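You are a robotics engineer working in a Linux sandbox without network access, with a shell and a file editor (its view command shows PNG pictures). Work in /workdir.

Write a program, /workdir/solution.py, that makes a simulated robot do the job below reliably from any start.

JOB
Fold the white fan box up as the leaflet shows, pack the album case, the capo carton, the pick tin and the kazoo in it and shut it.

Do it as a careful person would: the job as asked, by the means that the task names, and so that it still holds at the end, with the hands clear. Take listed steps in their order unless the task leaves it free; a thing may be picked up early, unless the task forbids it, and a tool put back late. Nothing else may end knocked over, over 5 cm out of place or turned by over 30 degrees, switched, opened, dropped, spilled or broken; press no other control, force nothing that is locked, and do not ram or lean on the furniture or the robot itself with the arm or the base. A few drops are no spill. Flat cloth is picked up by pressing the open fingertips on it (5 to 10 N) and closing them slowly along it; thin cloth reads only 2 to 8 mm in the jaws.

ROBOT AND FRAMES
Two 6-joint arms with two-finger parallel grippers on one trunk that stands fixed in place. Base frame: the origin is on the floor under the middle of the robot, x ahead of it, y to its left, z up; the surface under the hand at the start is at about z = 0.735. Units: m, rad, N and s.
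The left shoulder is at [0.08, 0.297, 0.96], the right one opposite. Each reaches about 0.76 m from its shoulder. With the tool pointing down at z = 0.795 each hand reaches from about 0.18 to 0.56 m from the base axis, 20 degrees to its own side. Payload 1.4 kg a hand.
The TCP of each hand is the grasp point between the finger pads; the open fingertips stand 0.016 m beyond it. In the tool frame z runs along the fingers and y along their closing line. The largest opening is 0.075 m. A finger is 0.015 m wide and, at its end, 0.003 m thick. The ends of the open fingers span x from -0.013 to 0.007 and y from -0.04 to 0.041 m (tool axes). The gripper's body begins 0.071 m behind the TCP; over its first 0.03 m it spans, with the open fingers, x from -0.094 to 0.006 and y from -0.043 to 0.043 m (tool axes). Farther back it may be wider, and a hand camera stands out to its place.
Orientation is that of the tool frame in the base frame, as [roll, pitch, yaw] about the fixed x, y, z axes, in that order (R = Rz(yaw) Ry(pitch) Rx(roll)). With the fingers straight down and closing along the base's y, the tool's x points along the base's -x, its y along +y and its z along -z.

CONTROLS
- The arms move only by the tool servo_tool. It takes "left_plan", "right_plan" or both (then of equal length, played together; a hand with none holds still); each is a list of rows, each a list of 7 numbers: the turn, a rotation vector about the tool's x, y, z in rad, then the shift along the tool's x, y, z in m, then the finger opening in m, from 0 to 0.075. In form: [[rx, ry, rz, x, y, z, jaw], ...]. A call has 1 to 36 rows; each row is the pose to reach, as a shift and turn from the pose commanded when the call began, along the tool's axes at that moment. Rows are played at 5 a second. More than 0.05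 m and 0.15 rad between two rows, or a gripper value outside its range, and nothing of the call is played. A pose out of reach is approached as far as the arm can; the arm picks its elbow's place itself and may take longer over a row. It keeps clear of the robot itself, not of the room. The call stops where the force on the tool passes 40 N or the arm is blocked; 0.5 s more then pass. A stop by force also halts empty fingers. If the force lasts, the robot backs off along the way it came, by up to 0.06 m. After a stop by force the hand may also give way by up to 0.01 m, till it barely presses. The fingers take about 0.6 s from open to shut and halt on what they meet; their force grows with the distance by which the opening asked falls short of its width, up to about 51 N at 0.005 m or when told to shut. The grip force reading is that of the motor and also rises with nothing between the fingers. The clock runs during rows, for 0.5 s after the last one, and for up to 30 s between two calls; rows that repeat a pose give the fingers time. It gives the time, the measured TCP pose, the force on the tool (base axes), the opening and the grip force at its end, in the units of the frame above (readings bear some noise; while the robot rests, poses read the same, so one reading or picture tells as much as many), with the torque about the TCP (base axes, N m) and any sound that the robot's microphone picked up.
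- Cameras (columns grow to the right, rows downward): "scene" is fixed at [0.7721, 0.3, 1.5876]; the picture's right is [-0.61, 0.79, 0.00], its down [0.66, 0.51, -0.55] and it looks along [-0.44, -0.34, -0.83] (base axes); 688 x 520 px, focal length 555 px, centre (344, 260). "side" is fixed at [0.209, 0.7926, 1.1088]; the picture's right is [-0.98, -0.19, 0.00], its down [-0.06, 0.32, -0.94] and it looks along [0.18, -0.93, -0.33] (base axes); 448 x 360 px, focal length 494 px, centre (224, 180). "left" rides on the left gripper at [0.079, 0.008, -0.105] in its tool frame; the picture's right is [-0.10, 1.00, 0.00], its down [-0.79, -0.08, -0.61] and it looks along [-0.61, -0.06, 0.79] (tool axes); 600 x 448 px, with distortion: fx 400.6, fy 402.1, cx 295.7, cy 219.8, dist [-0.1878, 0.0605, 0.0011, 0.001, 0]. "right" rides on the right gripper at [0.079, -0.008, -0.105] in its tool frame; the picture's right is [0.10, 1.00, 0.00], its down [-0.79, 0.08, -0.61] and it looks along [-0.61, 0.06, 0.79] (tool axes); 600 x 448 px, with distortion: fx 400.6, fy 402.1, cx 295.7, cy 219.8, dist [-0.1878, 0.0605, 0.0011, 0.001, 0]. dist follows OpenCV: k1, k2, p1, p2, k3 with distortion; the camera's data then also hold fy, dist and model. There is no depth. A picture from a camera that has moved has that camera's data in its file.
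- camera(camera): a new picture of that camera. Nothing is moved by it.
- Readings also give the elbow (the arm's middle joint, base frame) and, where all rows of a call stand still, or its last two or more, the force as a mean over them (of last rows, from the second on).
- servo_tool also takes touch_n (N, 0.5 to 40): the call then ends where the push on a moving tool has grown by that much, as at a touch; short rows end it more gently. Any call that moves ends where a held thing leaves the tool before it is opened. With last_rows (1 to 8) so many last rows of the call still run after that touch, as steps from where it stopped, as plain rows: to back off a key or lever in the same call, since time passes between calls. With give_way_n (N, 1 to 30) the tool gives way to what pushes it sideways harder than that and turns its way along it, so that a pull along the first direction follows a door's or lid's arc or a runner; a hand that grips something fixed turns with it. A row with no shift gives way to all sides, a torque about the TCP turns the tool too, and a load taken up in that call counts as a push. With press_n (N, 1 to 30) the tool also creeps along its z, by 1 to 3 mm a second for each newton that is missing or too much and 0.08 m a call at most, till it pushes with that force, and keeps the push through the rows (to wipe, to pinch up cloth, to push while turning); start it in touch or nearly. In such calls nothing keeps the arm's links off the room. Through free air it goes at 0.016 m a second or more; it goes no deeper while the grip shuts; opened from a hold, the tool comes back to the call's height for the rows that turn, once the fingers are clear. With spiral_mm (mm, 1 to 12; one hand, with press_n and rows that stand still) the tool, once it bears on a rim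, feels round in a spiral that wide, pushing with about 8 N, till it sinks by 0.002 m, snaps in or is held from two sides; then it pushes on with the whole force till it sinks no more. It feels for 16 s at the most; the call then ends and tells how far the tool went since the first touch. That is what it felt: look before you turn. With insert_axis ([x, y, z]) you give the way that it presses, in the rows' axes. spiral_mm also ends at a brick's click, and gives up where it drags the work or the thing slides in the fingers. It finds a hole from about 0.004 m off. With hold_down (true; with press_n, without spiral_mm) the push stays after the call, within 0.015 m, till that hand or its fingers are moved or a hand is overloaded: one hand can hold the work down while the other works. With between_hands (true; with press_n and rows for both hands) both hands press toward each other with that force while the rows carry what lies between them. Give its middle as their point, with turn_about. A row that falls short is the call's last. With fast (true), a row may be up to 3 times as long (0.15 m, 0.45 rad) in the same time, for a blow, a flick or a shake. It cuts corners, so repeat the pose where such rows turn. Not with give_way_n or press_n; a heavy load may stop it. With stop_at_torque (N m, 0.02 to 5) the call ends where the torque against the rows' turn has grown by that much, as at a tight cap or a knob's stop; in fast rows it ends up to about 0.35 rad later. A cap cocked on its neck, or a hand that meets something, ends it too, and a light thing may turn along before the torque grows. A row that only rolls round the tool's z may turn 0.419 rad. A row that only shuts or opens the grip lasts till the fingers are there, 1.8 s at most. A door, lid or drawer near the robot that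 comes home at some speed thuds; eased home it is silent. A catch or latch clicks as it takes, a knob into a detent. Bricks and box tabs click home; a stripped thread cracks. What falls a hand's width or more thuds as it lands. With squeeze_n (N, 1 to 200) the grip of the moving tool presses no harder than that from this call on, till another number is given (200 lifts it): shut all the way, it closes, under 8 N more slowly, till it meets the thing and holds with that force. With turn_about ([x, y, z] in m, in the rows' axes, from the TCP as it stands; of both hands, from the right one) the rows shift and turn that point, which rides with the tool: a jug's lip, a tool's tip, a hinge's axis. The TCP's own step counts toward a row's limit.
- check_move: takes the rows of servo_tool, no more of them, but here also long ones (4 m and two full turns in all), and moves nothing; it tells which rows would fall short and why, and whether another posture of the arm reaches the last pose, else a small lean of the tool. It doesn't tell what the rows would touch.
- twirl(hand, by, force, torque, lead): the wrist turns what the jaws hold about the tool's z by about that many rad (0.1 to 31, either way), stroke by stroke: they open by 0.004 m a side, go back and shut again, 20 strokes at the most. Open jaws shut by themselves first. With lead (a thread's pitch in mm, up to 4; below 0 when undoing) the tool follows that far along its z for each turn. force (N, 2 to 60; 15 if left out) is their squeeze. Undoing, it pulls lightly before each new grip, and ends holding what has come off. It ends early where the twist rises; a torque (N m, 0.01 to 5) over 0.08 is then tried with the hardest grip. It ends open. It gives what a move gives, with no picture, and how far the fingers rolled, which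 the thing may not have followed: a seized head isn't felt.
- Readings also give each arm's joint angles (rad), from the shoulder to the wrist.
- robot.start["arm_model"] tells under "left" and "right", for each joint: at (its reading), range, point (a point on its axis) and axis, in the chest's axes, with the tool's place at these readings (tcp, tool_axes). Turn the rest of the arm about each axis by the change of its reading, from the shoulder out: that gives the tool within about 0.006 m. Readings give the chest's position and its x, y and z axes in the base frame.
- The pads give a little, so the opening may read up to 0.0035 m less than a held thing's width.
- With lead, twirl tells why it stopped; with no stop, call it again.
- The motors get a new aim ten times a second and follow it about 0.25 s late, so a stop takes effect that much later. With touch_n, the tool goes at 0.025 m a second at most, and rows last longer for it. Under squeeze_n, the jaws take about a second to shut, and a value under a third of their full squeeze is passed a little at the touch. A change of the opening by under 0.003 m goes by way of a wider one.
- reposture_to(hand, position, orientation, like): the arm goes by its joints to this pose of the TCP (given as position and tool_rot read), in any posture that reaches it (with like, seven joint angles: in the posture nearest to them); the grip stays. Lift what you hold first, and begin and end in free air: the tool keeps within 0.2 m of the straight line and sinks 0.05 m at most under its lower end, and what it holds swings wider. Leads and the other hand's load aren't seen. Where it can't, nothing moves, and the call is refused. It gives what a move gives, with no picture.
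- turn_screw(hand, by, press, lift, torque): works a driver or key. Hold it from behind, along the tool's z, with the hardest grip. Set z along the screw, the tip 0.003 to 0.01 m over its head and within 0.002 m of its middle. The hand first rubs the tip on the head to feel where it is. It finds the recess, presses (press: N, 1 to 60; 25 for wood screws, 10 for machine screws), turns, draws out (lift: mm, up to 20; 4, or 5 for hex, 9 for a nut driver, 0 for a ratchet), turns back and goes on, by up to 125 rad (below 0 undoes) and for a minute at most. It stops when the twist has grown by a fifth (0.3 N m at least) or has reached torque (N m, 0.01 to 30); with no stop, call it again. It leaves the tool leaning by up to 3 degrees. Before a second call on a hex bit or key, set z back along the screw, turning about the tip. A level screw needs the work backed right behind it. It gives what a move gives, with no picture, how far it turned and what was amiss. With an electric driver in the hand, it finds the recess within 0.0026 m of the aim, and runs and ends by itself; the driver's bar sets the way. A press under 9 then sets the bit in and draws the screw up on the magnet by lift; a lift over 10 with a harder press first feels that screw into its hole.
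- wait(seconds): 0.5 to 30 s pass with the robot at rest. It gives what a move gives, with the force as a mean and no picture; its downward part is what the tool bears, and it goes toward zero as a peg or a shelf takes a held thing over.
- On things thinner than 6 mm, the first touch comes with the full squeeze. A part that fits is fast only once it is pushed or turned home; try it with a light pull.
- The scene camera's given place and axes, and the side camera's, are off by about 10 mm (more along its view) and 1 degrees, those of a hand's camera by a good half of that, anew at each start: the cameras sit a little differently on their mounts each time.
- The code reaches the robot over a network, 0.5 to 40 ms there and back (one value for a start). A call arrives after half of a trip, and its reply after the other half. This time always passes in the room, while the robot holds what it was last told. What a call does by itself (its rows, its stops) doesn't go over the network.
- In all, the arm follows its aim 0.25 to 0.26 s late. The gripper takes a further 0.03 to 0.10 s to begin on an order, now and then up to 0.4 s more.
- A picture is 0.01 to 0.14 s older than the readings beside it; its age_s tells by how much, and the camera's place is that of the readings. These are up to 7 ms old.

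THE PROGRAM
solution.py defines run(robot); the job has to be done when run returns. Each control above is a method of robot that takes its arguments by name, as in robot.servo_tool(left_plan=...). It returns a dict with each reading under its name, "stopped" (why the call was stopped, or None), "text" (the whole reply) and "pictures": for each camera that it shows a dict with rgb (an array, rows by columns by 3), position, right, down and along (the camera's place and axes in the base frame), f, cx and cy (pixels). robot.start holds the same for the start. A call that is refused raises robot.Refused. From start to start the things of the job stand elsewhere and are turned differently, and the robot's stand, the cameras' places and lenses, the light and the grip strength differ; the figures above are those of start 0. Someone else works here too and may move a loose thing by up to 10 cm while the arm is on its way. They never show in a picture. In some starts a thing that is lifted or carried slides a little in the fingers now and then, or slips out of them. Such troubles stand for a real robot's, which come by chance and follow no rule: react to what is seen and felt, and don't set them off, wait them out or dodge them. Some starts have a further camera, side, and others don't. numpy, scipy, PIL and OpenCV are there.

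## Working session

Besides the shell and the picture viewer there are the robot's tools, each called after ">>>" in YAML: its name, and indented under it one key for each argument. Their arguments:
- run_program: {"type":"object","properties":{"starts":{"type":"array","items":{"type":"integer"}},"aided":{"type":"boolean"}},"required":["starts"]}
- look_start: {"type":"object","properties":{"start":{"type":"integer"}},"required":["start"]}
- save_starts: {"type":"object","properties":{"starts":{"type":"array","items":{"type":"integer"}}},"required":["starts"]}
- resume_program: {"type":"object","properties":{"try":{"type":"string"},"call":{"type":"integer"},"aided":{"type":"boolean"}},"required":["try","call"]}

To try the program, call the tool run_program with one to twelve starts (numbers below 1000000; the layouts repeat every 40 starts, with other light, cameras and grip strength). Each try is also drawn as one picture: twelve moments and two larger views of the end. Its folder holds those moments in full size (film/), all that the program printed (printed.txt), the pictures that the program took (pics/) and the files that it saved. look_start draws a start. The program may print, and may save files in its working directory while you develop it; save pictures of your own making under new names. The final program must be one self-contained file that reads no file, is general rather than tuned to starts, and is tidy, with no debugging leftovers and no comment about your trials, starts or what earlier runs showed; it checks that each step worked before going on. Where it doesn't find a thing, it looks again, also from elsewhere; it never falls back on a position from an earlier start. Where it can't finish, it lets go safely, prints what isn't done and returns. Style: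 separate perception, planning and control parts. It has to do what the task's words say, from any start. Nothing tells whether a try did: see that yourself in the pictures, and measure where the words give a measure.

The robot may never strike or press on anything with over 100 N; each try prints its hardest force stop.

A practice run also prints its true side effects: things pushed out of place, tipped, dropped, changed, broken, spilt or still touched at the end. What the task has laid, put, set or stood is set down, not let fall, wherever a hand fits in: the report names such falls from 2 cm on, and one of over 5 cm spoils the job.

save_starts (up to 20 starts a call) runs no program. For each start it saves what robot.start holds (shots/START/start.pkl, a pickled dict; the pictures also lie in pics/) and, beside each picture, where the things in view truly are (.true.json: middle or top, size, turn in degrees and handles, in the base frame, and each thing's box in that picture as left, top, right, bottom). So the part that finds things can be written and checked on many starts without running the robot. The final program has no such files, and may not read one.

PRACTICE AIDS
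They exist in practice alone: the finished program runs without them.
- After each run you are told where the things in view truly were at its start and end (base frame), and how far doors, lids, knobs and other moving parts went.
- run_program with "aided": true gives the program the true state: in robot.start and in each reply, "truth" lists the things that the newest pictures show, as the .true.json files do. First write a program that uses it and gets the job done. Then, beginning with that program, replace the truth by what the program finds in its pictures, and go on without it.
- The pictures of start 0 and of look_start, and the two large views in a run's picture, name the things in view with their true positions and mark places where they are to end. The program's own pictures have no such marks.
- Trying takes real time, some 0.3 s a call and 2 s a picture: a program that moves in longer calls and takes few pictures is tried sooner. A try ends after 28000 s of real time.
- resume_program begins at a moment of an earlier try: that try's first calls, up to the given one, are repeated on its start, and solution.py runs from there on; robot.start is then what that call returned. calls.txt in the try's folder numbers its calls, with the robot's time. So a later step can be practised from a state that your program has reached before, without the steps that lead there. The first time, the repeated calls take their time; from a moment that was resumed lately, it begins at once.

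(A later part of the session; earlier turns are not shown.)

```bash
cd /workdir && python dev/lc.py 104_start16 200 271 | cut -c1-250
```

```text
201 hold_near_wall:156 t517  L tip[ -6. 182.  90.] aim[ -3. 182.  92.] F[0. 0. 0.] w19.6 g0 R tip[-95. -35.  22.] aim[-96. -35.  21.] F[-1.  1.  1.] w2.2 g50 | [ 383. -189.    0.] e [-9. -0. -0.]  
202 roll_inner_wall:201 t518  R tip[-96. -36.  20.] aim[-95. -35.  21.] F[-0.  1.  7.] w2.2 g50 | [ 382. -189.    1.] e [-8. -0. -1.] NS=80 
204 roll_inner_wall:211 t523  L tip[ -2. 118.  57.] aim[ -4. 126.  48.] F[-1.  2.  0.] w46.2 g0 R tip[-97. -34.  20.] aim[-96. -34.  21.] F[-0.  2.  6.] w2.2 g50 | [ 382. -189.    1.] e [-7. -1. -0.] FW=51 WT=71 
205 roll_inner_wall:212 t524  R tip[-93. -35.  20.] aim[-90. -35.  21.] F[-4. -0.  9.] w2.6 g50 | [ 382. -189.    1.] e [-7. -1. -0.] NS=92 nfe=89 
206 roll_inner_wall:214 t527  L tip[-4. 84. 52.] aim[-4. 88. 49.] F[-1.  3.  3.] w49.9 g0 | [ 382. -189.    1.] e [-7. -1. -0.] ffe=96 FW=71 WT=85 IW=3 
207 roll_inner_wall:217 t533  L tip[-5. 60. 32.] aim[-4. 63. 24.] F[-1.  8. 16.] w53.8 g14 | [ 383. -190.    1.] e [-8.  0. -0.] FS=92 ffe=110 FW=88 WT=75 IW=32 
208 roll_inner_wall:217 t537  L tip[-16.  63.  16.] aim[-4. 63. 24.] F[-1.  4. 14.] w52.9 g1 R tip[-92. -35.  20.] aim[-91. -34.  21.] F[-4. -0.  8.] w2.6 g50 | [ 384. -190.    1.] e [-8. -0. -0.] FS=90 ffe=89 FW=86 WT=86 IW=44 
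209 roll_inner_wall:219 t538  L tip[-13.  61.  18.] aim[-4. 72. 15.] F[0. 0. 0.] w47.6 g6 R tip[-90. -34.  21.] aim[-91. -34.  21.] F[-1. -1.  2.] w2.4 g50 | [ 385. -190.    1.] e [-9. -0. -0.] IW=47 stopped in row 2 (left hand): the force on the too
210 insist:30 t542  L tip[-30.  84.  97.] aim[-27.  86.  99.] F[-0. -0. -1.] w72.7 g0 R tip[-88. -33.  21.] aim[-90. -34.  21.] F[-1.  1.  3.] w2.2 g50 | [ 387. -187.    2.] e [-11.  -3.  -1.] WT=82 IW=24 
211 insist:30 t546  R tip[-88. -61. 101.] aim[-85. -61. 103.] F[ 0. -0. -1.] w27.6 g0 | [ 387. -186.    3.] e [-11.  -4.  -2.] FS=78 NS=76 ffe=84 nfe=80 FW=48 WT=64 
215 roll_inner_wall:199 t548  L tip[-35.  82.  96.] aim[-32.  84.  98.] F[ 1.  0. -1.] w72.7 g0 R tip[-92. -61. 100.] aim[-90. -61. 103.] F[ 0. -0.  0.] w27.6 g0 | [ 387. -186.    3.] e [-7. -2. -1.]  
216 roll_inner_wall:199 t550  L tip[-34.  82.  97.] aim[-32.  84.  98.] F[-0. -0. -1.] w72.7 g0 R tip[-114.  -36.   93.] aim[-113.  -35.   93.] F[0. 0. 0.] w44.6 g0 | [ 387. -186.    3.] e [-7. -2. -1.]  
217 roll_inner_wall:199 t551  L tip[-36.  82.  96.] aim[-32.  84.  98.] F[0. 1. 1.] w72.7 g0 | [ 387. -186.    3.] e [-7. -2. -1.]  
218 roll_inner_wall:199 t553  L tip[ 16. 181.  89.] aim[ 16. 180.  92.] F[ 1. -0.  0.] w20.0 g0 | [ 387. -186.    3.] e [-7. -2. -1.]  
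221 hold_near_wall:156 t555  L tip[ 18. 181.  90.] aim[ 17. 180.  93.] F[ 2. -1. -0.] w20.0 g0 R tip[-95. -34.  21.] aim[-96. -35.  22.] F[ 1. -1. -0.] w2.2 g50 | [ 388. -187.    3.] e [-8. -1. -1.]  
222 roll_inner_wall:201 t557  L tip[ 18. 182.  90.] aim[ 17. 180.  93.] F[ 2. -1. -1.] w20.0 g0 R tip[-97. -35.  20.] aim[-95. -35.  22.] F[-2.  0. 10.] w2.2 g50 | [ 387. -187.    3.] e [-7. -1. -1.] NS=80 
224 roll_inner_wall:211 t562  L tip[ 14. 115.  46.] aim[ 16. 121.  45.] F[-1.  1.  2.] w46.3 g0 R tip[-96. -34.  20.] aim[-94. -34.  22.] F[-1.  1.  9.] w2.2 g50 | [ 387. -187.    3.] e [-8. -2. -1.] WT=71 
225 roll_inner_wall:212 t563  R tip[-90. -36.  20.] aim[-90. -35.  22.] F[-5. -0.  9.] w2.4 g50 | [ 390. -187.    3.] e [-11.  -2.  -1.] NS=92 nfe=88 
226 roll_inner_wall:214 t566  L tip[14. 86. 44.] aim[16. 86. 43.] F[-0.  3.  4.] w50.4 g1 | [ 390. -187.    3.] e [-11.  -2.  -1.] FS=81 ffe=114 FW=76 WT=74 
227 roll_inner_wall:217 t571  L tip[15. 61. 40.] aim[16. 63. 24.] F[0. 0. 2.] w52.7 g2 R tip[-88. -36.  21.] aim[-90. -35.  22.] F[-0. -0.  3.] w2.3 g50 | [ 392. -189.    3.] e [-12.   1.  -1.] FS=89 ffe=112 FW=85 WT=69 IW=34 stopped in row 21 (left 
228 roll_inner_wall:217 t572  L tip[14. 60. 28.] aim[16. 63. 24.] F[-2.  5. 14.] w52.4 g5 R tip[-88. -37.  19.] aim[-90. -35.  22.] F[-3. -4. 13.] w2.3 g50 | [ 392. -189.    3.] e [-12.   1.  -1.] FS=92 ffe=107 FW=87 WT=56 IW=60 
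229 roll_inner_wall:217 t576  L tip[-3. 60. 19.] aim[16. 63. 24.] F[ 1. -1.  0.] w52.3 g2 R tip[-89. -35.  21.] aim[-92. -35.  22.] F[-1.  0.  2.] w2.3 g50 | [ 393. -188.    3.] e [-11.  -1.  -1.] FS=88 ffe=89 WT=78 IW=51 stopped in row 19 (left hand
230 insist:30 t581  L tip[-20.  85.  94.] aim[-16.  85. 100.] F[-1.  1. -0.] w75.0 g0 R tip[-88. -35.  21.] aim[-89. -35.  21.] F[-1.  1.  1.] w2.2 g50 | [ 393. -186.    4.] e [-11.  -3.  -2.] FS=78 ffe=84 FW=49 WT=64 IW=30 
231 insist:30 t584  R tip[-84. -68. 100.] aim[-85. -67. 100.] F[ 1.  1. -1.] w27.0 g0 | [ 395. -189.    4.] e [-13.  -0.  -2.] NS=76 nfe=80 
235 roll_inner_wall:199 t587  L tip[-24.  87.  94.] aim[-20.  87.  99.] F[-0.  1. -1.] w75.0 g0 R tip[-90. -64. 100.] aim[-92. -63.  99.] F[-0.  0.  1.] w27.0 g0 | [ 395. -189.    4.] e [-8. -1.  0.]  
236 roll_inner_wall:199 t589  R tip[-114.  -35.   92.] aim[-112.  -35.   92.] F[ 0. -1. -0.] w45.0 g0 | [ 395. -189.    4.] e [-8. -1.  0.]  
237 roll_inner_wall:199 t590  R tip[-114.  -34.   92.] aim[-112.  -35.   92.] F[ 1. -2.  1.] w45.0 g0 | [ 395. -189.    4.] e [-8. -1.  0.]  
238 roll_inner_wall:199 t592  L tip[ -7. 180.  90.] aim[ -4. 180.  92.] F[ 1. -1. -1.] w19.9 g0 | [ 395. -189.    4.] e [-8. -1.  0.]  
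241 hold_near_wall:156 t594  L tip[ -6. 180.  91.] aim[ -4. 179.  92.] F[ 1. -1. -0.] w19.9 g0 R tip[-95. -34.  22.] aim[-96. -35.  21.] F[-1.  0. -1.] w2.2 g50 | [ 396. -189.    4.] e [-9. -1.  0.]  
242 roll_inner_wall:201 t596  R tip[-96. -34.  20.] aim[-95. -35.  21.] F[-1. -0.  9.] w2.2 g50 | [ 395. -189.    4.] e [-8. -1.  0.] NS=81 
244 roll_inner_wall:211 t601  L tip[ -6. 115.  46.] aim[ -4. 121.  44.] F[-1.  2.  0.] w46.3 g0 R tip[-96. -34.  20.] aim[-94. -35.  21.] F[-1. -1. 11.] w2.2 g50 | [ 395. -189.    4.] e [-8. -1.  0.] WT=68 
245 roll_inner_wall:212 t602  R tip[-92. -35.  20.] aim[-90. -35.  21.] F[-6. -1. 12.] w2.5 g50 | [ 395. -189.    4.] e [-8. -1.  0.] NS=92 nfe=88 
246 roll_inner_wall:214 t605  L tip[-7. 84. 43.] aim[-4. 86. 43.] F[0. 3. 4.] w50.5 g0 R tip[-91. -35.  20.] aim[-90. -35.  21.] F[-5. -1. 10.] w2.6 g50 | [ 395. -189.    4.] e [-8. -1.  0.] FS=83 ffe=121 FW=78 WT=71 
247 roll_inner_wall:217 t610  L tip[-9. 61. 33.] aim[-4. 63. 24.] F[-2. 10. 19.] w52.7 g7 R tip[-92. -35.  20.] aim[-90. -35.  21.] F[-5. -3. 10.] w2.5 g50 | [ 395. -189.    4.] e [-8. -1.  0.] FS=92 FW=88 WT=61 IW=45 
248 roll_inner_wall:217 t615  L tip[-14.  65.  22.] aim[-4. 63. 24.] F[-1.  7. 18.] w54.0 g16 R tip[-92. -34.  20.] aim[-90. -35.  21.] F[-4. -1. 11.] w2.5 g51 | [ 395. -186.    5.] e [-8. -4. -1.] ffe=89 FW=72 WT=47 IW=74 
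249 roll_inner_wall:219 t618  L tip[-8. 64. 23.] aim[-4. 72. 15.] F[-0.  3.  4.] w43.8 g45 R tip[-90. -35.  20.] aim[-90. -35.  21.] F[-4.  0. 12.] w2.5 g50 | [ 397. -188.    5.] e [-10.  -2.  -1.] FW=80 WT=-3 IW=126 
250 roll_inner_wall:221 t620  L tip[-9. 63. 23.] aim[-5. 71. 15.] F[-1.  3.  5.] w43.6 g44 R tip[-91. -33.  22.] aim[-92. -35.  21.] F[-1.  1.  1.] w14.5 g0 | [ 397. -188.    5.] e [-8. -1. -0.]  
251 seat_tabs:230 t622  L tip[-7. 63. 21.] aim[-4. 78. 10.] F[-1. -0.  5.] w43.2 g43 | [ 399. -190.    5.] e [-10.   1.  -0.] FW=83 WT=-1 
252 seat_tabs:233 t625  | [ 399. -189.    5.] e [-10.   0.  -0.]  
253 seat_tabs:233 t628  | [ 399. -189.    5.] e [-10.   0.  -0.]  
254 seat_tabs:233 t631  L tip[-4. 65. 20.] aim[-4. 78. 10.] F[-1.  1.  5.] w42.2 g48 | [ 399. -189.    5.] e [-10.   0.  -0.] IW=128 
255 seat_tabs:233 t633  L tip[-5. 65. 19.] aim[-4. 78. 10.] F[-1.  0.  4.] w41.9 g45 | [ 399. -188.    5.] e [-10.  -1.  -0.] FW=84 
256 seat_tabs:233 t636  L tip[-5. 66. 18.] aim[-4. 78. 10.] F[-1.  0.  3.] w41.3 g43 | [ 399. -188.    4.] e [-10.  -1.   1.] IW=130 
257 roll_inner_wall:224 t638  L tip[-8. 89. 62.] aim[-4. 78. 92.] F[-2.  0. -8.] w41.0 g42 R tip[-90. -24.  26.] aim[-92. -35.  21.] F[-1.  2.  6.] w14.8 g2 | [ 396. -156.    5.] e [ -7. -33.  -0.] nbe=83 BW=-7 T=11 
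258 roll_inner_wall:225 t640  L tip[-3. 78. 93.] aim[-4. 78. 92.] F[-0. -0. -1.] w39.5 g44 R tip[-93. -32.  95.] aim[-93. -35.  95.] F[-0.  1. -1.] w44.8 g0 | [ 403. -171.    6.] e [-14. -18.  -1.] nbe=78 FW=86 IW=134 BW=-10 T=8 
264 roll_inner_wall:226 t643  L tip[-5. 78. 93.] aim[-22.  83. 187.] F[-2.  5. -2.] w33.4 g2 R tip[-93. -31.  95.] aim[-93. -35.  95.] F[ 1. -0.  0.] w44.8 g0 | [ 401. -169.    6.] e [-12. -20.  -1.] FS=90 NS=90 FW=88 WT=37 IW=113 T=12 stopped in row
265 roll_inner_wall:226 t647  L tip[-21.  83. 184.] aim[-22.  83. 187.] F[-1.  2.  0.] w64.4 g0 R tip[-93. -33.  95.] aim[-93. -35.  95.] F[ 0. -1. -1.] w44.8 g0 | [ 401. -174.    6.] e [-12. -15.  -1.] NS=77 ffe=84 nfe=80 FW=50 WT=27 IW=80 BW=-0 T=0
266 roll_inner_wall:226 t651  L tip[-20.  82. 188.] aim[-22.  83. 187.] F[-2.  1. -1.] w64.4 g0 R tip[-94. -60. 178.] aim[-94. -61. 177.] F[ 1.  1. -1.] w69.7 g0 | [ 401. -174.    6.] e [-12. -15.  -1.] FS=78 
267 roll_inner_wall:226 t652  L tip[-23.  82. 184.] aim[-22.  83. 187.] F[ 1.  1. -0.] w64.4 g0 | [ 401. -174.    6.] e [-12. -15.  -1.]  
268 roll_inner_wall:226 t656  L tip[-71. 589. 250.] aim[-70. 587. 249.] F[ 1. -0.  1.] w64.4 g0 | [ 401. -174.    6.] e [-12. -15.  -1.]  
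269 roll_inner_wall:226 t656  | [ 401. -174.    6.] e [-12. -15.  -1.]  
270 roll_inner_wall:226 t660  R tip[-134. -190.  249.] aim[-136. -190.  249.] F[-1.  2.  0.] w69.7 g0 | [ 401. -174.    6.] e [-12. -15.  -1.]  
```

```bash
cd /workdir && python dev/lc.py 104_start12 453 469 | cut -c1-250; sed -n 215,247p src/i_styles.py; sed -n 343,500p src/i_styles.py
```

```text
454 shut_lid:313 t1077  L tip[-110.  219.  170.] aim[-110.  218.  170.] F[ 1. -1.  0.] w75.0 g0 R tip[  11. -290.  136.] aim[  11. -288.  139.] F[-2.  3.  0.] w2.1 g0 | [ 366. -164.   -1.] e [  5. -13.  -2.]  
455 shut_lid:313 t1080  L tip[  7.  94. 113.] aim[  6.  95. 112.] F[-1. -1.  1.] w11.0 g0 R tip[  12. -290.  137.] aim[  11. -288.  139.] F[-2.  1.  1.] w2.1 g0 | [ 366. -164.   -1.] e [  5. -13.  -2.]  
458 shut_lid:317 t1085  L tip[ 7. 80. 55.] aim[ 6. 81. 52.] F[ 1. -1.  2.] w11.0 g0 R tip[   9. -283.   76.] aim[  11. -284.   79.] F[ 0.  0. -0.] w2.1 g0 | [ 367. -166.   -2.] e [  4. -12.  -2.]  stopped in row 19 (left hand): the arm was blocked (h
459 insist:30 t1089  L tip[-11. 120. 117.] aim[ -9. 115. 127.] F[-1. -1. -1.] w36.1 g0 R tip[   9. -283.   76.] aim[   9. -283.   76.] F[-1. -0. -0.] w2.1 g0 | [ 367. -166.   -2.] e [  4. -12.  -2.]  
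460 insist:30 t1093  R tip[  -7. -317.  148.] aim[  -8. -316.  149.] F[-0. -1.  0.] w27.1 g0 | [ 367. -166.   -2.] e [  4. -12.  -2.]  
464 clear_hands:50 t1099  L tip[-25. 158. 183.] aim[-23. 156. 191.] F[-0. -0. -1.] w61.1 g0 R tip[  -9. -314.  148.] aim[ -10. -313.  149.] F[ 0.  0. -0.] w27.1 g0 | [ 367. -166.   -2.] e [  2. -15.  -1.]  
465 clear_hands:50 t1103  R tip[ -28. -343.  221.] aim[ -27. -346.  221.] F[ 1. -2.  0.] w52.1 g0 | [ 367. -166.   -2.] e [  2. -15.  -1.]  
466 clear_hands:53 t1104  L tip[-25. 157. 184.] aim[-23. 156. 191.] F[-0. -0. -1.] w61.1 g0 | [ 367. -166.   -2.] e [  2. -15.  -1.]  
467 clear_hands:53 t1107  L tip[-128.  566.  250.] aim[-127.  565.  249.] F[-0. -1. -1.] w61.1 g0 R tip[ -28. -344.  221.] aim[ -27. -346.  221.] F[-1. -0. -0.] w52.1 g0 | [ 367. -166.   -2.] e [  2. -15.  -1.]  
468 clear_hands:53 t1108  R tip[ -28. -343.  221.] aim[ -27. -346.  221.] F[-1. -0.  0.] w52.1 g0 | [ 367. -166.   -2.] e [  2. -15.  -1.]  
469 clear_hands:53 t1111  R tip[ -89. -213.  248.] aim[ -88. -214.  249.] F[1. 0. 1.] w52.1 g0 | [ 367. -166.   -2.] e [  2. -15.  -1.]  


class Presser(Part):
    """Holds the box down with the shut fingertips."""

    def __init__(self, hand, spot, axes, force, cost=0.0, height=95):
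        self.hand, self.spot, self.axes, self.force, self.cost, self.height = hand, spot, axes, force, cost, height
        self.footing = [np.array([*spot, 0])]

    def at(self, height, force=0.0, **options):
        tip = lowest_tip(self.axes)
        return Way(placed(self.axes, tip, (*self.spot, height)), [(-force * Z, tip)], **options)

    def hover(self):
        return self.at(self.height, jaw=SHUT)

    def press(self):
        return [self.at(10, stride=22), self.at(2, self.force)]

    def let_go(self):
        return [self.at(2), self.hover()]

    def preview(self):
        return [self.hover(), self.press()[-1]]


def blade_points(opening):
    return np.vstack([finger_points(opening, sign, np.arange(TIP_Z, -56, -3)) for sign in (-1, 1)])


SHUT_BLADE = blade_points(SHUT) - TIP_Z * Z


class WallHolder(Pincher):
    """Holds the near wall while the other hand works on the front."""
    footing = [np.array([5 - SIDE_CREASE, -40, 0])]

    @staticmethod
    def roll(tool):
        """Rolls the box about its far side, which lifts the front edge off the table."""
        return [Way(hinged(SIDE_CREASE * X, Y, 16) @ tool)]

    def press(self, tool, turn_by, rows):
        """Presses the wall down on the table and turns it inward."""
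        return [Way(hinged(PANELS[self.name].pivot, Y, turn_by) @ tool, [(-10 * Z, self.tip())], rows=rows)]

    def preview(self):
        tool = self.take()[-1].tool
        return [self.hover(), replace(self.roll(tool)[0], jaw=3), *self.press(tool, 12, 1)]


FRONT_REACH = 110.5


class FrontWorker(StancePart):
    """Pushes the front wall, with the inner wall that hangs on it, round its crease."""
    TILT = -35

    def behind_edge(self, v, z, force=None, **options):
        return self.way(v, z, self.TILT, self.tip(-8) - 18 * Z, force, **options)

    def at_angle(self, angle, rows=2):
        force = polar(-np.interp(angle, (20, 55), (4, 0)), angle) + polar(2.1, angle + 90)
        return self.behind_edge(*(polar(FRONT_REACH, angle) + [END_CREASE, 0]), force, rows=rows)

    def inner_finger(self, v, z, tilt, opening, force, rows):
        return self.way(v, z, tilt, self.tip(-opening / 2), force, jaw=opening, rows=rows, gliding=True)


class Scooper(FrontWorker):
    """Gets under the lifted front edge and raises the front wall."""
    works = ("front wall",)

    def hover(self):
        return self.behind_edge(212, 95, jaw=SHUT, pushes=[])

    def reach_under(self):
        return [self.behind_edge(212, 25, stride=20), self.behind_edge(190, 25, (-2, 0), stride=12)]

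    def catch_edge(self):
        """Carries the front edge while the box is set down."""
        return [self.behind_edge(189, 28, (-2.5, 1), rows=5), self.at_angle(18, rows=4)]

    def raise_wall(self):
        return [self.at_angle(angle) for angle in (25, 33, 42, 52, 62)] + [
            self.inner_finger(106, 85, -32, SHUT, (-2.3, 0.6), 3), self.inner_finger(84, 84, -32, SHUT, (-3, 0), 4)]

    def let_go(self):
        return [self.inner_finger(106, 85, -32, SHUT, (-1, 0), 3), self.behind_edge(160, 90, (0, 0), rows=4),
                self.behind_edge(190, 100)]

    def preview(self):
        return [self.hover(), self.reach_under()[0], self.at_angle(42), self.raise_wall()[-1]]


class Creaser(FrontWorker):
    """Bends the crease of the wall top well over, with the jaws as a fork. Only then will the tabs drop into their slots."""
    works = ("front wall",)
    FORK, HINGE = 26, 134.5

    def astride(self, angle, radius, **options):
        return self.way(*(polar(radius, angle) + [END_CREASE, 1.5]), angle - 90, self.tip(), **options)

    def hover(self, angle=45):
        return self.astride(angle, FRONT_REACH + 30, jaw=45, pushes=[])

    def press_flat(self, angle):
        ways = [self.hover(angle), Way(rows=2), self.astride(angle, 44, stride=18), Way(jaw=self.FORK, rows=3)]
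        for share in (0.75, 0.5, 0.25, 0):
            point = polar(44, share * angle) + polar(1.5, share * angle + 90) + [END_CREASE, 1]
            ways.append(self.inner_finger(*point, share * (angle - 90), self.FORK, (0, 9 * share - 9), 4))
        return ways + [self.inner_finger(self.HINGE - 4, 2, 12, 16, (0, -9), 4)]

    def pinched(self, tilt, **options):
        return self.way(*(polar(6, 90 + tilt) + [self.HINGE, 1.2]), tilt, self.tip(), **options)

    def pinch(self):
        return [self.way(self.HINGE - 1, 3, 15, self.tip(), (0, -7), jaw=0, rows=8)]

    def bend(self):
        return [self.pinched(24, pushes=[self.push(4, 0, self.tip()), self.push(-4, -6, self.tip() - 40 * Z)], rows=4)]

    def let_go(self):
        return [self.pinched(-15, force=(0, -3)), Way(jaw=45, rows=3), self.way(self.HINGE + 12, 110, -15, self.tip(), pushes=[])]

    def preview(self):
        return [self.hover(), *self.press_flat(45)[2::3], replace(self.bend()[0], jaw=3), self.let_go()[-1]]


class Seater(FrontWorker):
    """Pinches the inner wall, which hangs in the box, to the front wall."""
    works = ("front wall",)
    MIDDLE = END_CREASE - 3.5

    def hover(self):
        return self.way(self.MIDDLE - 8, 100, 0, self.tip(), jaw=50, pushes=[])

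    def straddle(self):
        return [self.way(self.MIDDLE - 8, 14, 0, self.tip(), stride=18), Way(rows=2)]

    def close_in(self):
        return [self.way(self.MIDDLE, 8, 0, self.tip(), (0, -3), jaw=15, rows=6, gliding=True), Way(rows=3)]

    @staticmethod
    def nudge(opening):
        return [Way(jaw=opening, rows=7), Way(jaw=opening + 3.2, rows=4)]

    def let_go(self):
        return [Way(jaw=30, pushes=[], rows=3), self.way(self.MIDDLE, 90, 0, self.tip())]

    def preview(self):
        return [self.hover(), self.close_in()[0]]


class Roller(Seater):
    """Rolls the inner wall over the ears and down into the box."""

    def on_inner_wall(self, front, top, inner, gap=0.0, rows=3):
        heading, push = front + top + inner, 0 if gap else np.interp(front, (10, 90), (1, 4))
        point = polar(53, front) + polar(7, front + top) + polar(12, heading) + polar(1.5 + gap, heading - 90)
        return self.inner_finger(*(point + [END_CREASE + 3, 1.5]), -40, np.interp(front, (15, 60), (20, 50)),
                                 polar(push, heading + 55), rows)

    def hover(self):
        return raised(self.on_inner_wall(15, 60, 3, 30), 70, jaw=20, pushes=[])

    def get_behind(self, front, top, inner):
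        return [self.on_inner_wall(front, top, inner, 22, 5), Way(rows=2)]

    def raise_wall(self, start, end, inner):
        return [self.on_inner_wall(front, 64, inner + 3) for front in np.linspace(start, end, 5)[1:]]

    def outer_finger(self, z, tilt, opening, force, rows=4):
        """With the outer finger against the front wall, the opening tells where the inner one presses."""
        return self.way(END_CREASE + 2.5, z, tilt, self.tip(opening / 2), force, jaw=opening, rows=rows, gliding=True)

    def ease(self):
        return [self.outer_finger(34, -40, 57, (-5, -3), 6), Way(rows=3)]

    def press_in(self, force):
        """The hand stays tilted, so that the table stops it before the inner finger slides off the wall's edge."""
        return [self.outer_finger(26, -33, 54, (-5, 1 - force)), self.outer_finger(9, -31, 52, (-3.5, -force), 5), Way(rows=3)]

    def descend(self):
        return [self.outer_finger(7, -26, 41, (-3, -7)), self.outer_finger(10, -15, 32, (-3, -4)),
                self.outer_finger(12, -5, 24, (-2, -2))]

    def preview(self):
        return [self.hover(), self.get_behind(12, 60, 3)[0], *self.raise_wall(12, 90, 3)[1::2], self.press_in(10)[1],
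                self.descend()[-1], self.let_go()[-1]]
```

```bash
cd /workdir && cat dev/t_hist.py; grep -n "back ear" -A3 runs/104_start33/trace.txt | cut -c1-200 | head -20; python dev/t_hist.py nbe,fbe,NS,FS tilt_tray '10[0-4]*'; sed -n 248,313p src/i_styles.py
```

```text
"""t_hist.py names runs... : history of true angles (changes >1.5) at looks"""
import sys,pickle,glob; sys.path[:0]=['/workdir/src','/workdir/dev']; sys.dont_write_bytecode=True
from o_job import *
from harness import SH
names=[n for n in SH if SH[n] in sys.argv[1].split(',')]; after=sys.argv[2]
for a in sys.argv[3:]:
  for run in sorted(glob.glob(f'/workdir/runs/{a}')):
    try: L=pickle.load(open(run+'/log.pkl','rb'))
    except Exception: continue
    out=[]; last={}; on=False
    for c in L['calls']:
        at=''.join(c['at']).split(':')[0]; on|=at==after
        tf=c['truth'][1]
        if on and c['name']=='camera':
            ch=[f'{SH[n]}={tf[n]:.0f}' for n in names if n in tf and abs(tf[n]-last.get(n,0))>1.4 and tf[n]>50]
            last.update({n:tf[n] for n in names if n in tf and abs(tf[n]-last.get(n,0))>1.4})
            if ch: out.append(f"{c['n']}{at[:6]}:"+','.join(ch))
    if out: print(run[14:],' '.join(out))
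21:near back ear @78 t196
22-   Sweeper-l(y-85 23 -23) Presser-r(y1 5 20)
23- [90] l+r box [ 471 -204  -32] e[  0.7 -10.7  -1.1] nbe=82/78
24:far back ear @90 t224
25-  carry to [ 395. -195.  -20.]
26- [97] r box [ 396 -193  -20] e[-0.5 -6.6 -2.1] 
27-   Sweeper-r(y-2 -10 24) Presser-l(y-2 5 -35)
101_start12 213tilt_t:FS=89,NS=89,fbe=86,nbe=82
101_start19 225tilt_t:FS=89,NS=89,fbe=84,nbe=81 233tilt_t:nbe=85 328tilt_t:nbe=83 335tilt_t:fbe=85,nbe=85 459shut_l:fbe=90,nbe=90
101_start26 250tilt_t:FS=89,NS=89,fbe=80,nbe=81 258tilt_t:fbe=85,nbe=85 323check_:fbe=83 337check_:nbe=83 393pack:nbe=85
101_start27 187tilt_t:FS=89,NS=89,fbe=83,nbe=81 195tilt_t:nbe=84 256check_:nbe=83 346pack:nbe=81 418shut_l:fbe=90,nbe=90
101_start28 223tilt_t:FS=89,NS=89,fbe=85,nbe=80 241tilt_t:NS=91 252tilt_t:NS=89,nbe=85 357check_:nbe=83 480insist:fbe=91,nbe=90 490insist:fbe=86,nbe=85 511insist:fbe=91,nbe=88 521insist:fbe=86,nbe=86
101_start35 218tilt_t:FS=89,NS=89,fbe=81,nbe=76
101_start38 217tilt_t:FS=89,NS=89,fbe=84,nbe=82 225tilt_t:nbe=85 233stand_:nbe=86 332check_:nbe=85 428shut_l:NS=91,nbe=88 445insist:fbe=90,nbe=90 455insist:fbe=86,nbe=88 475insist:fbe=90 483shut_l:fbe=86
101_start39 240tilt_t:FS=89,NS=89,fbe=83,nbe=83 248tilt_t:fbe=85,nbe=85 310check_:nbe=83 317check_:fbe=83 343tilt_t:fbe=85,nbe=85
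102_start12 223tilt_t:FS=89,NS=89,fbe=90,nbe=84
102_start15 201tilt_t:FS=89,NS=89,fbe=88,nbe=86 323check_:fbe=87 331check_:nbe=85 372bring_:fbe=84
102_start16 264tilt_t:FS=89,NS=89,fbe=86,nbe=88 396check_:fbe=85,nbe=86 437bring_:fbe=83 486shut_l:fbe=88,nbe=90 499insist:nbe=107 508insist:nbe=89
102_start17 206tilt_t:FS=89,NS=89,fbe=87,nbe=85 404bring_:fbe=84 444shut_l:fbe=90,nbe=90
102_start18 218tilt_t:FS=89,NS=89,fbe=86,nbe=82 226tilt_t:nbe=85 302check_:nbe=84
102_start20 216tilt_t:FS=89,NS=89,fbe=91,nbe=90 308check_:fbe=90 318check_:nbe=88
102_start26 197tilt_t:FS=89,NS=89,fbe=84,nbe=87 297check_:nbe=86 424insist:fbe=89,nbe=88 434insist:fbe=87 460shut_l:fbe=90,nbe=90
102_start28 219tilt_t:FS=89,NS=89,fbe=90,nbe=86 442shut_l:nbe=90
102_start35 218tilt_t:FS=89,NS=89,fbe=85,nbe=79 226tilt_t:nbe=84 287check_:nbe=83 376tilt_t:nbe=84 425tilt_t:nbe=83 432tilt_t:nbe=85 522insist:fbe=90,nbe=90 532insist:fbe=86,nbe=85 553insist:fbe=88,nbe=88 563insist:fbe=86,nbe=86
102_start38 227tilt_t:FS=89,NS=89,fbe=87,nbe=87 386check_:nbe=86 440pack:fbe=83 476shut_l:fbe=90,nbe=90
102_start8 234tilt_t:FS=89,NS=89,fbe=82,nbe=85 242tilt_t:fbe=85 328check_:fbe=83 369check_:nbe=84 450shut_l:fbe=90,nbe=90
103_start21 216tilt_t:FS=89,NS=89,fbe=85,nbe=88 425pack:nbe=84 492insist:fbe=90,nbe=90
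104_start12 204tilt_t:FS=89,NS=89,fbe=87,nbe=86 410pack:nbe=84
104_start15 204tilt_t:FS=89,NS=89,fbe=87,nbe=85 332check_:fbe=85,nbe=84 426shut_l:fbe=90,nbe=90
104_start18 225tilt_t:FS=89,NS=89,fbe=82,nbe=82 233tilt_t:fbe=85,nbe=85 299check_:fbe=83,nbe=83 369pack:nbe=85 442shut_l:fbe=90,nbe=90
104_start22 213tilt_t:FS=89,NS=89,fbe=87,nbe=89 320check_:nbe=88 332check_:fbe=85 361pack:nbe=84 421shut_l:fbe=90,nbe=90
104_start23 223tilt_t:FS=89,NS=89,fbe=84,nbe=85 356check_:nbe=84 434shut_l:fbe=90,nbe=90
104_start24 229tilt_t:FS=89,NS=89,fbe=82,nbe=88 237tilt_t:fbe=85 352check_:nbe=87 397pack:nbe=85 430shut_l:fbe=90,nbe=90
104_start29 228tilt_t:FS=89,NS=89,fbe=86,nbe=89 345check_:nbe=87 351check_:fbe=85 450shut_l:fbe=90,nbe=90
104_start31 191tilt_t:FS=89,NS=89,fbe=86,nbe=88 294check_:nbe=86 326check_:fbe=84 361pack:nbe=84 419shut_l:fbe=90,nbe=90
104_start32 239tilt_t:FS=89,NS=89,fbe=87,nbe=86 395check_:nbe=85 403check_:fbe=86 481shut_l:fbe=90,nbe=90
104_start33 195tilt_t:FS=89,NS=89,fbe=86,nbe=77
104_start35 220tilt_t:FS=89,NS=89,fbe=82,nbe=87 228tilt_t:fbe=85 302insist:fbe=83 409pack:nbe=84 488shut_l:fbe=90,nbe=90
class Sweeper(Part):
    """Sweeps an ear round its crease with the shut fingertips."""
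    RADIUS = 46
    # The ear's angle, how far its wall gives way and the height of the fingertips.
    SWEEP = ((20, 9, 20), (45, 10, 28), (70, 8, 35), (95, 1, 35), (115, -5, 33), (135, -5, 30))

    def __init__(self, hand, name, axes, cost):
        self.hand, self.name, self.axes = hand, name, axes
        self.works = (PANELS[name].parent,)
        self.side, self.end = PANELS[self.works[0]].outward[0], PANELS[name].outward[1]
        # A back ear that stands less far in digs into the back wall when that comes up.
        self.farthest, self.rest, self.least = (140, 83, 74) if "front" in name else (148, 87, 81)
        wall = WALLS_UP[self.works[0]]
        overhangs = [self.overhang(angle, wall + 3, 21) for angle in (10, 45, 80)] + [self.overhang(130, wall - 5, 30)]
        self.cost = cost + np.maximum(np.subtract(overhangs, (6, 6, 6, 12)), 0) @ [0.4, 0.27, 0.07, 0.8]

    def directions(self, angle, wall):
        """Up the ear's crease, from it along the ear, and the way that the ear moves."""
        inward = np.array([-self.side * sin(wall), 0, cos(wall)])
        return (np.array([self.side * cos(wall), 0, sin(wall)]), cos(angle) * self.end * Y + sin(angle) * inward,
                cos(angle) * inward - sin(angle) * self.end * Y)

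    def overhang(self, angle, wall, height):
        """How far the fingers stand out toward the ear, below its top edge."""
        up, _, onward = self.directions(angle, wall)
        blade = SHUT_BLADE @ self.axes.T
        return (blade[blade @ up < 51.5 - height] @ onward).max()

    def at(self, angle, wall, height, **options):
        up, along, onward = self.directions(angle, wall)
        point = np.array([self.side * SIDE_CREASE, self.end * EAR_CREASE, CARD / 2]) + height * up + self.RADIUS * along
        return Way(placed(self.axes, TIP_Z * Z, point - (self.overhang(angle, wall, height) + CARD / 2) * onward), **options)

    def hover(self):
        return raised(self.at(-15, WALLS_UP[self.works[0]], 18), 70, jaw=SHUT, pushes=[])

    def get_behind(self, angle, wall):
        behind = self.at(angle - 17, wall, 18, stride=20)
        return [raised(behind, 55), behind]

    def sweep(self, angle, wall):
        """An ear that has sprung back too far is taken farther round."""
        stages = (*self.SWEEP, (self.farthest + 9 * (angle > 65), *self.SWEEP[-1][1:]))
        return [self.at(ear, min(wall + give, 91), height, stride=15) for ear, give, height in stages if ear > angle]

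    def let_go(self, wall):
        clear = self.at(78, wall - 1, 35)
        return [self.at(115, wall - 5, 33), clear, raised(clear, 55)]

    def on_wall(self, wall, gap=0.0, **options):
        """Outside the ear's wall, near its top edge."""
        up, inward, _ = self.directions(90, wall)
        blade = SHUT_BLADE @ self.axes.T
        point = np.array([self.side * SIDE_CREASE, self.end * 50, CARD / 2]) + 38 * up
        return Way(placed(self.axes, TIP_Z * Z, point - ((blade[blade @ up < 15] @ inward).max() + CARD / 2 + gap) * inward), **options)

    def right_wall(self, wall):
        """Pushes the wall, which the sweep has bent outward, upright once more."""
        outside = self.on_wall(wall - 6, 10, stride=20)
        return [raised(outside, 50), Way(rows=2), outside, self.on_wall(92, pushes=[(-2 * self.side * X, TIP_Z * Z)], stride=8),
                Way(rows=6), replace(outside, pushes=[]), raised(outside, 50)]

    def preview(self):
        wall = WALLS_UP[self.works[0]]
        return [self.hover(), self.at(-17, wall, 18), *self.sweep(0, wall)[1::2], self.on_wall(wall - 6, 10)]
```

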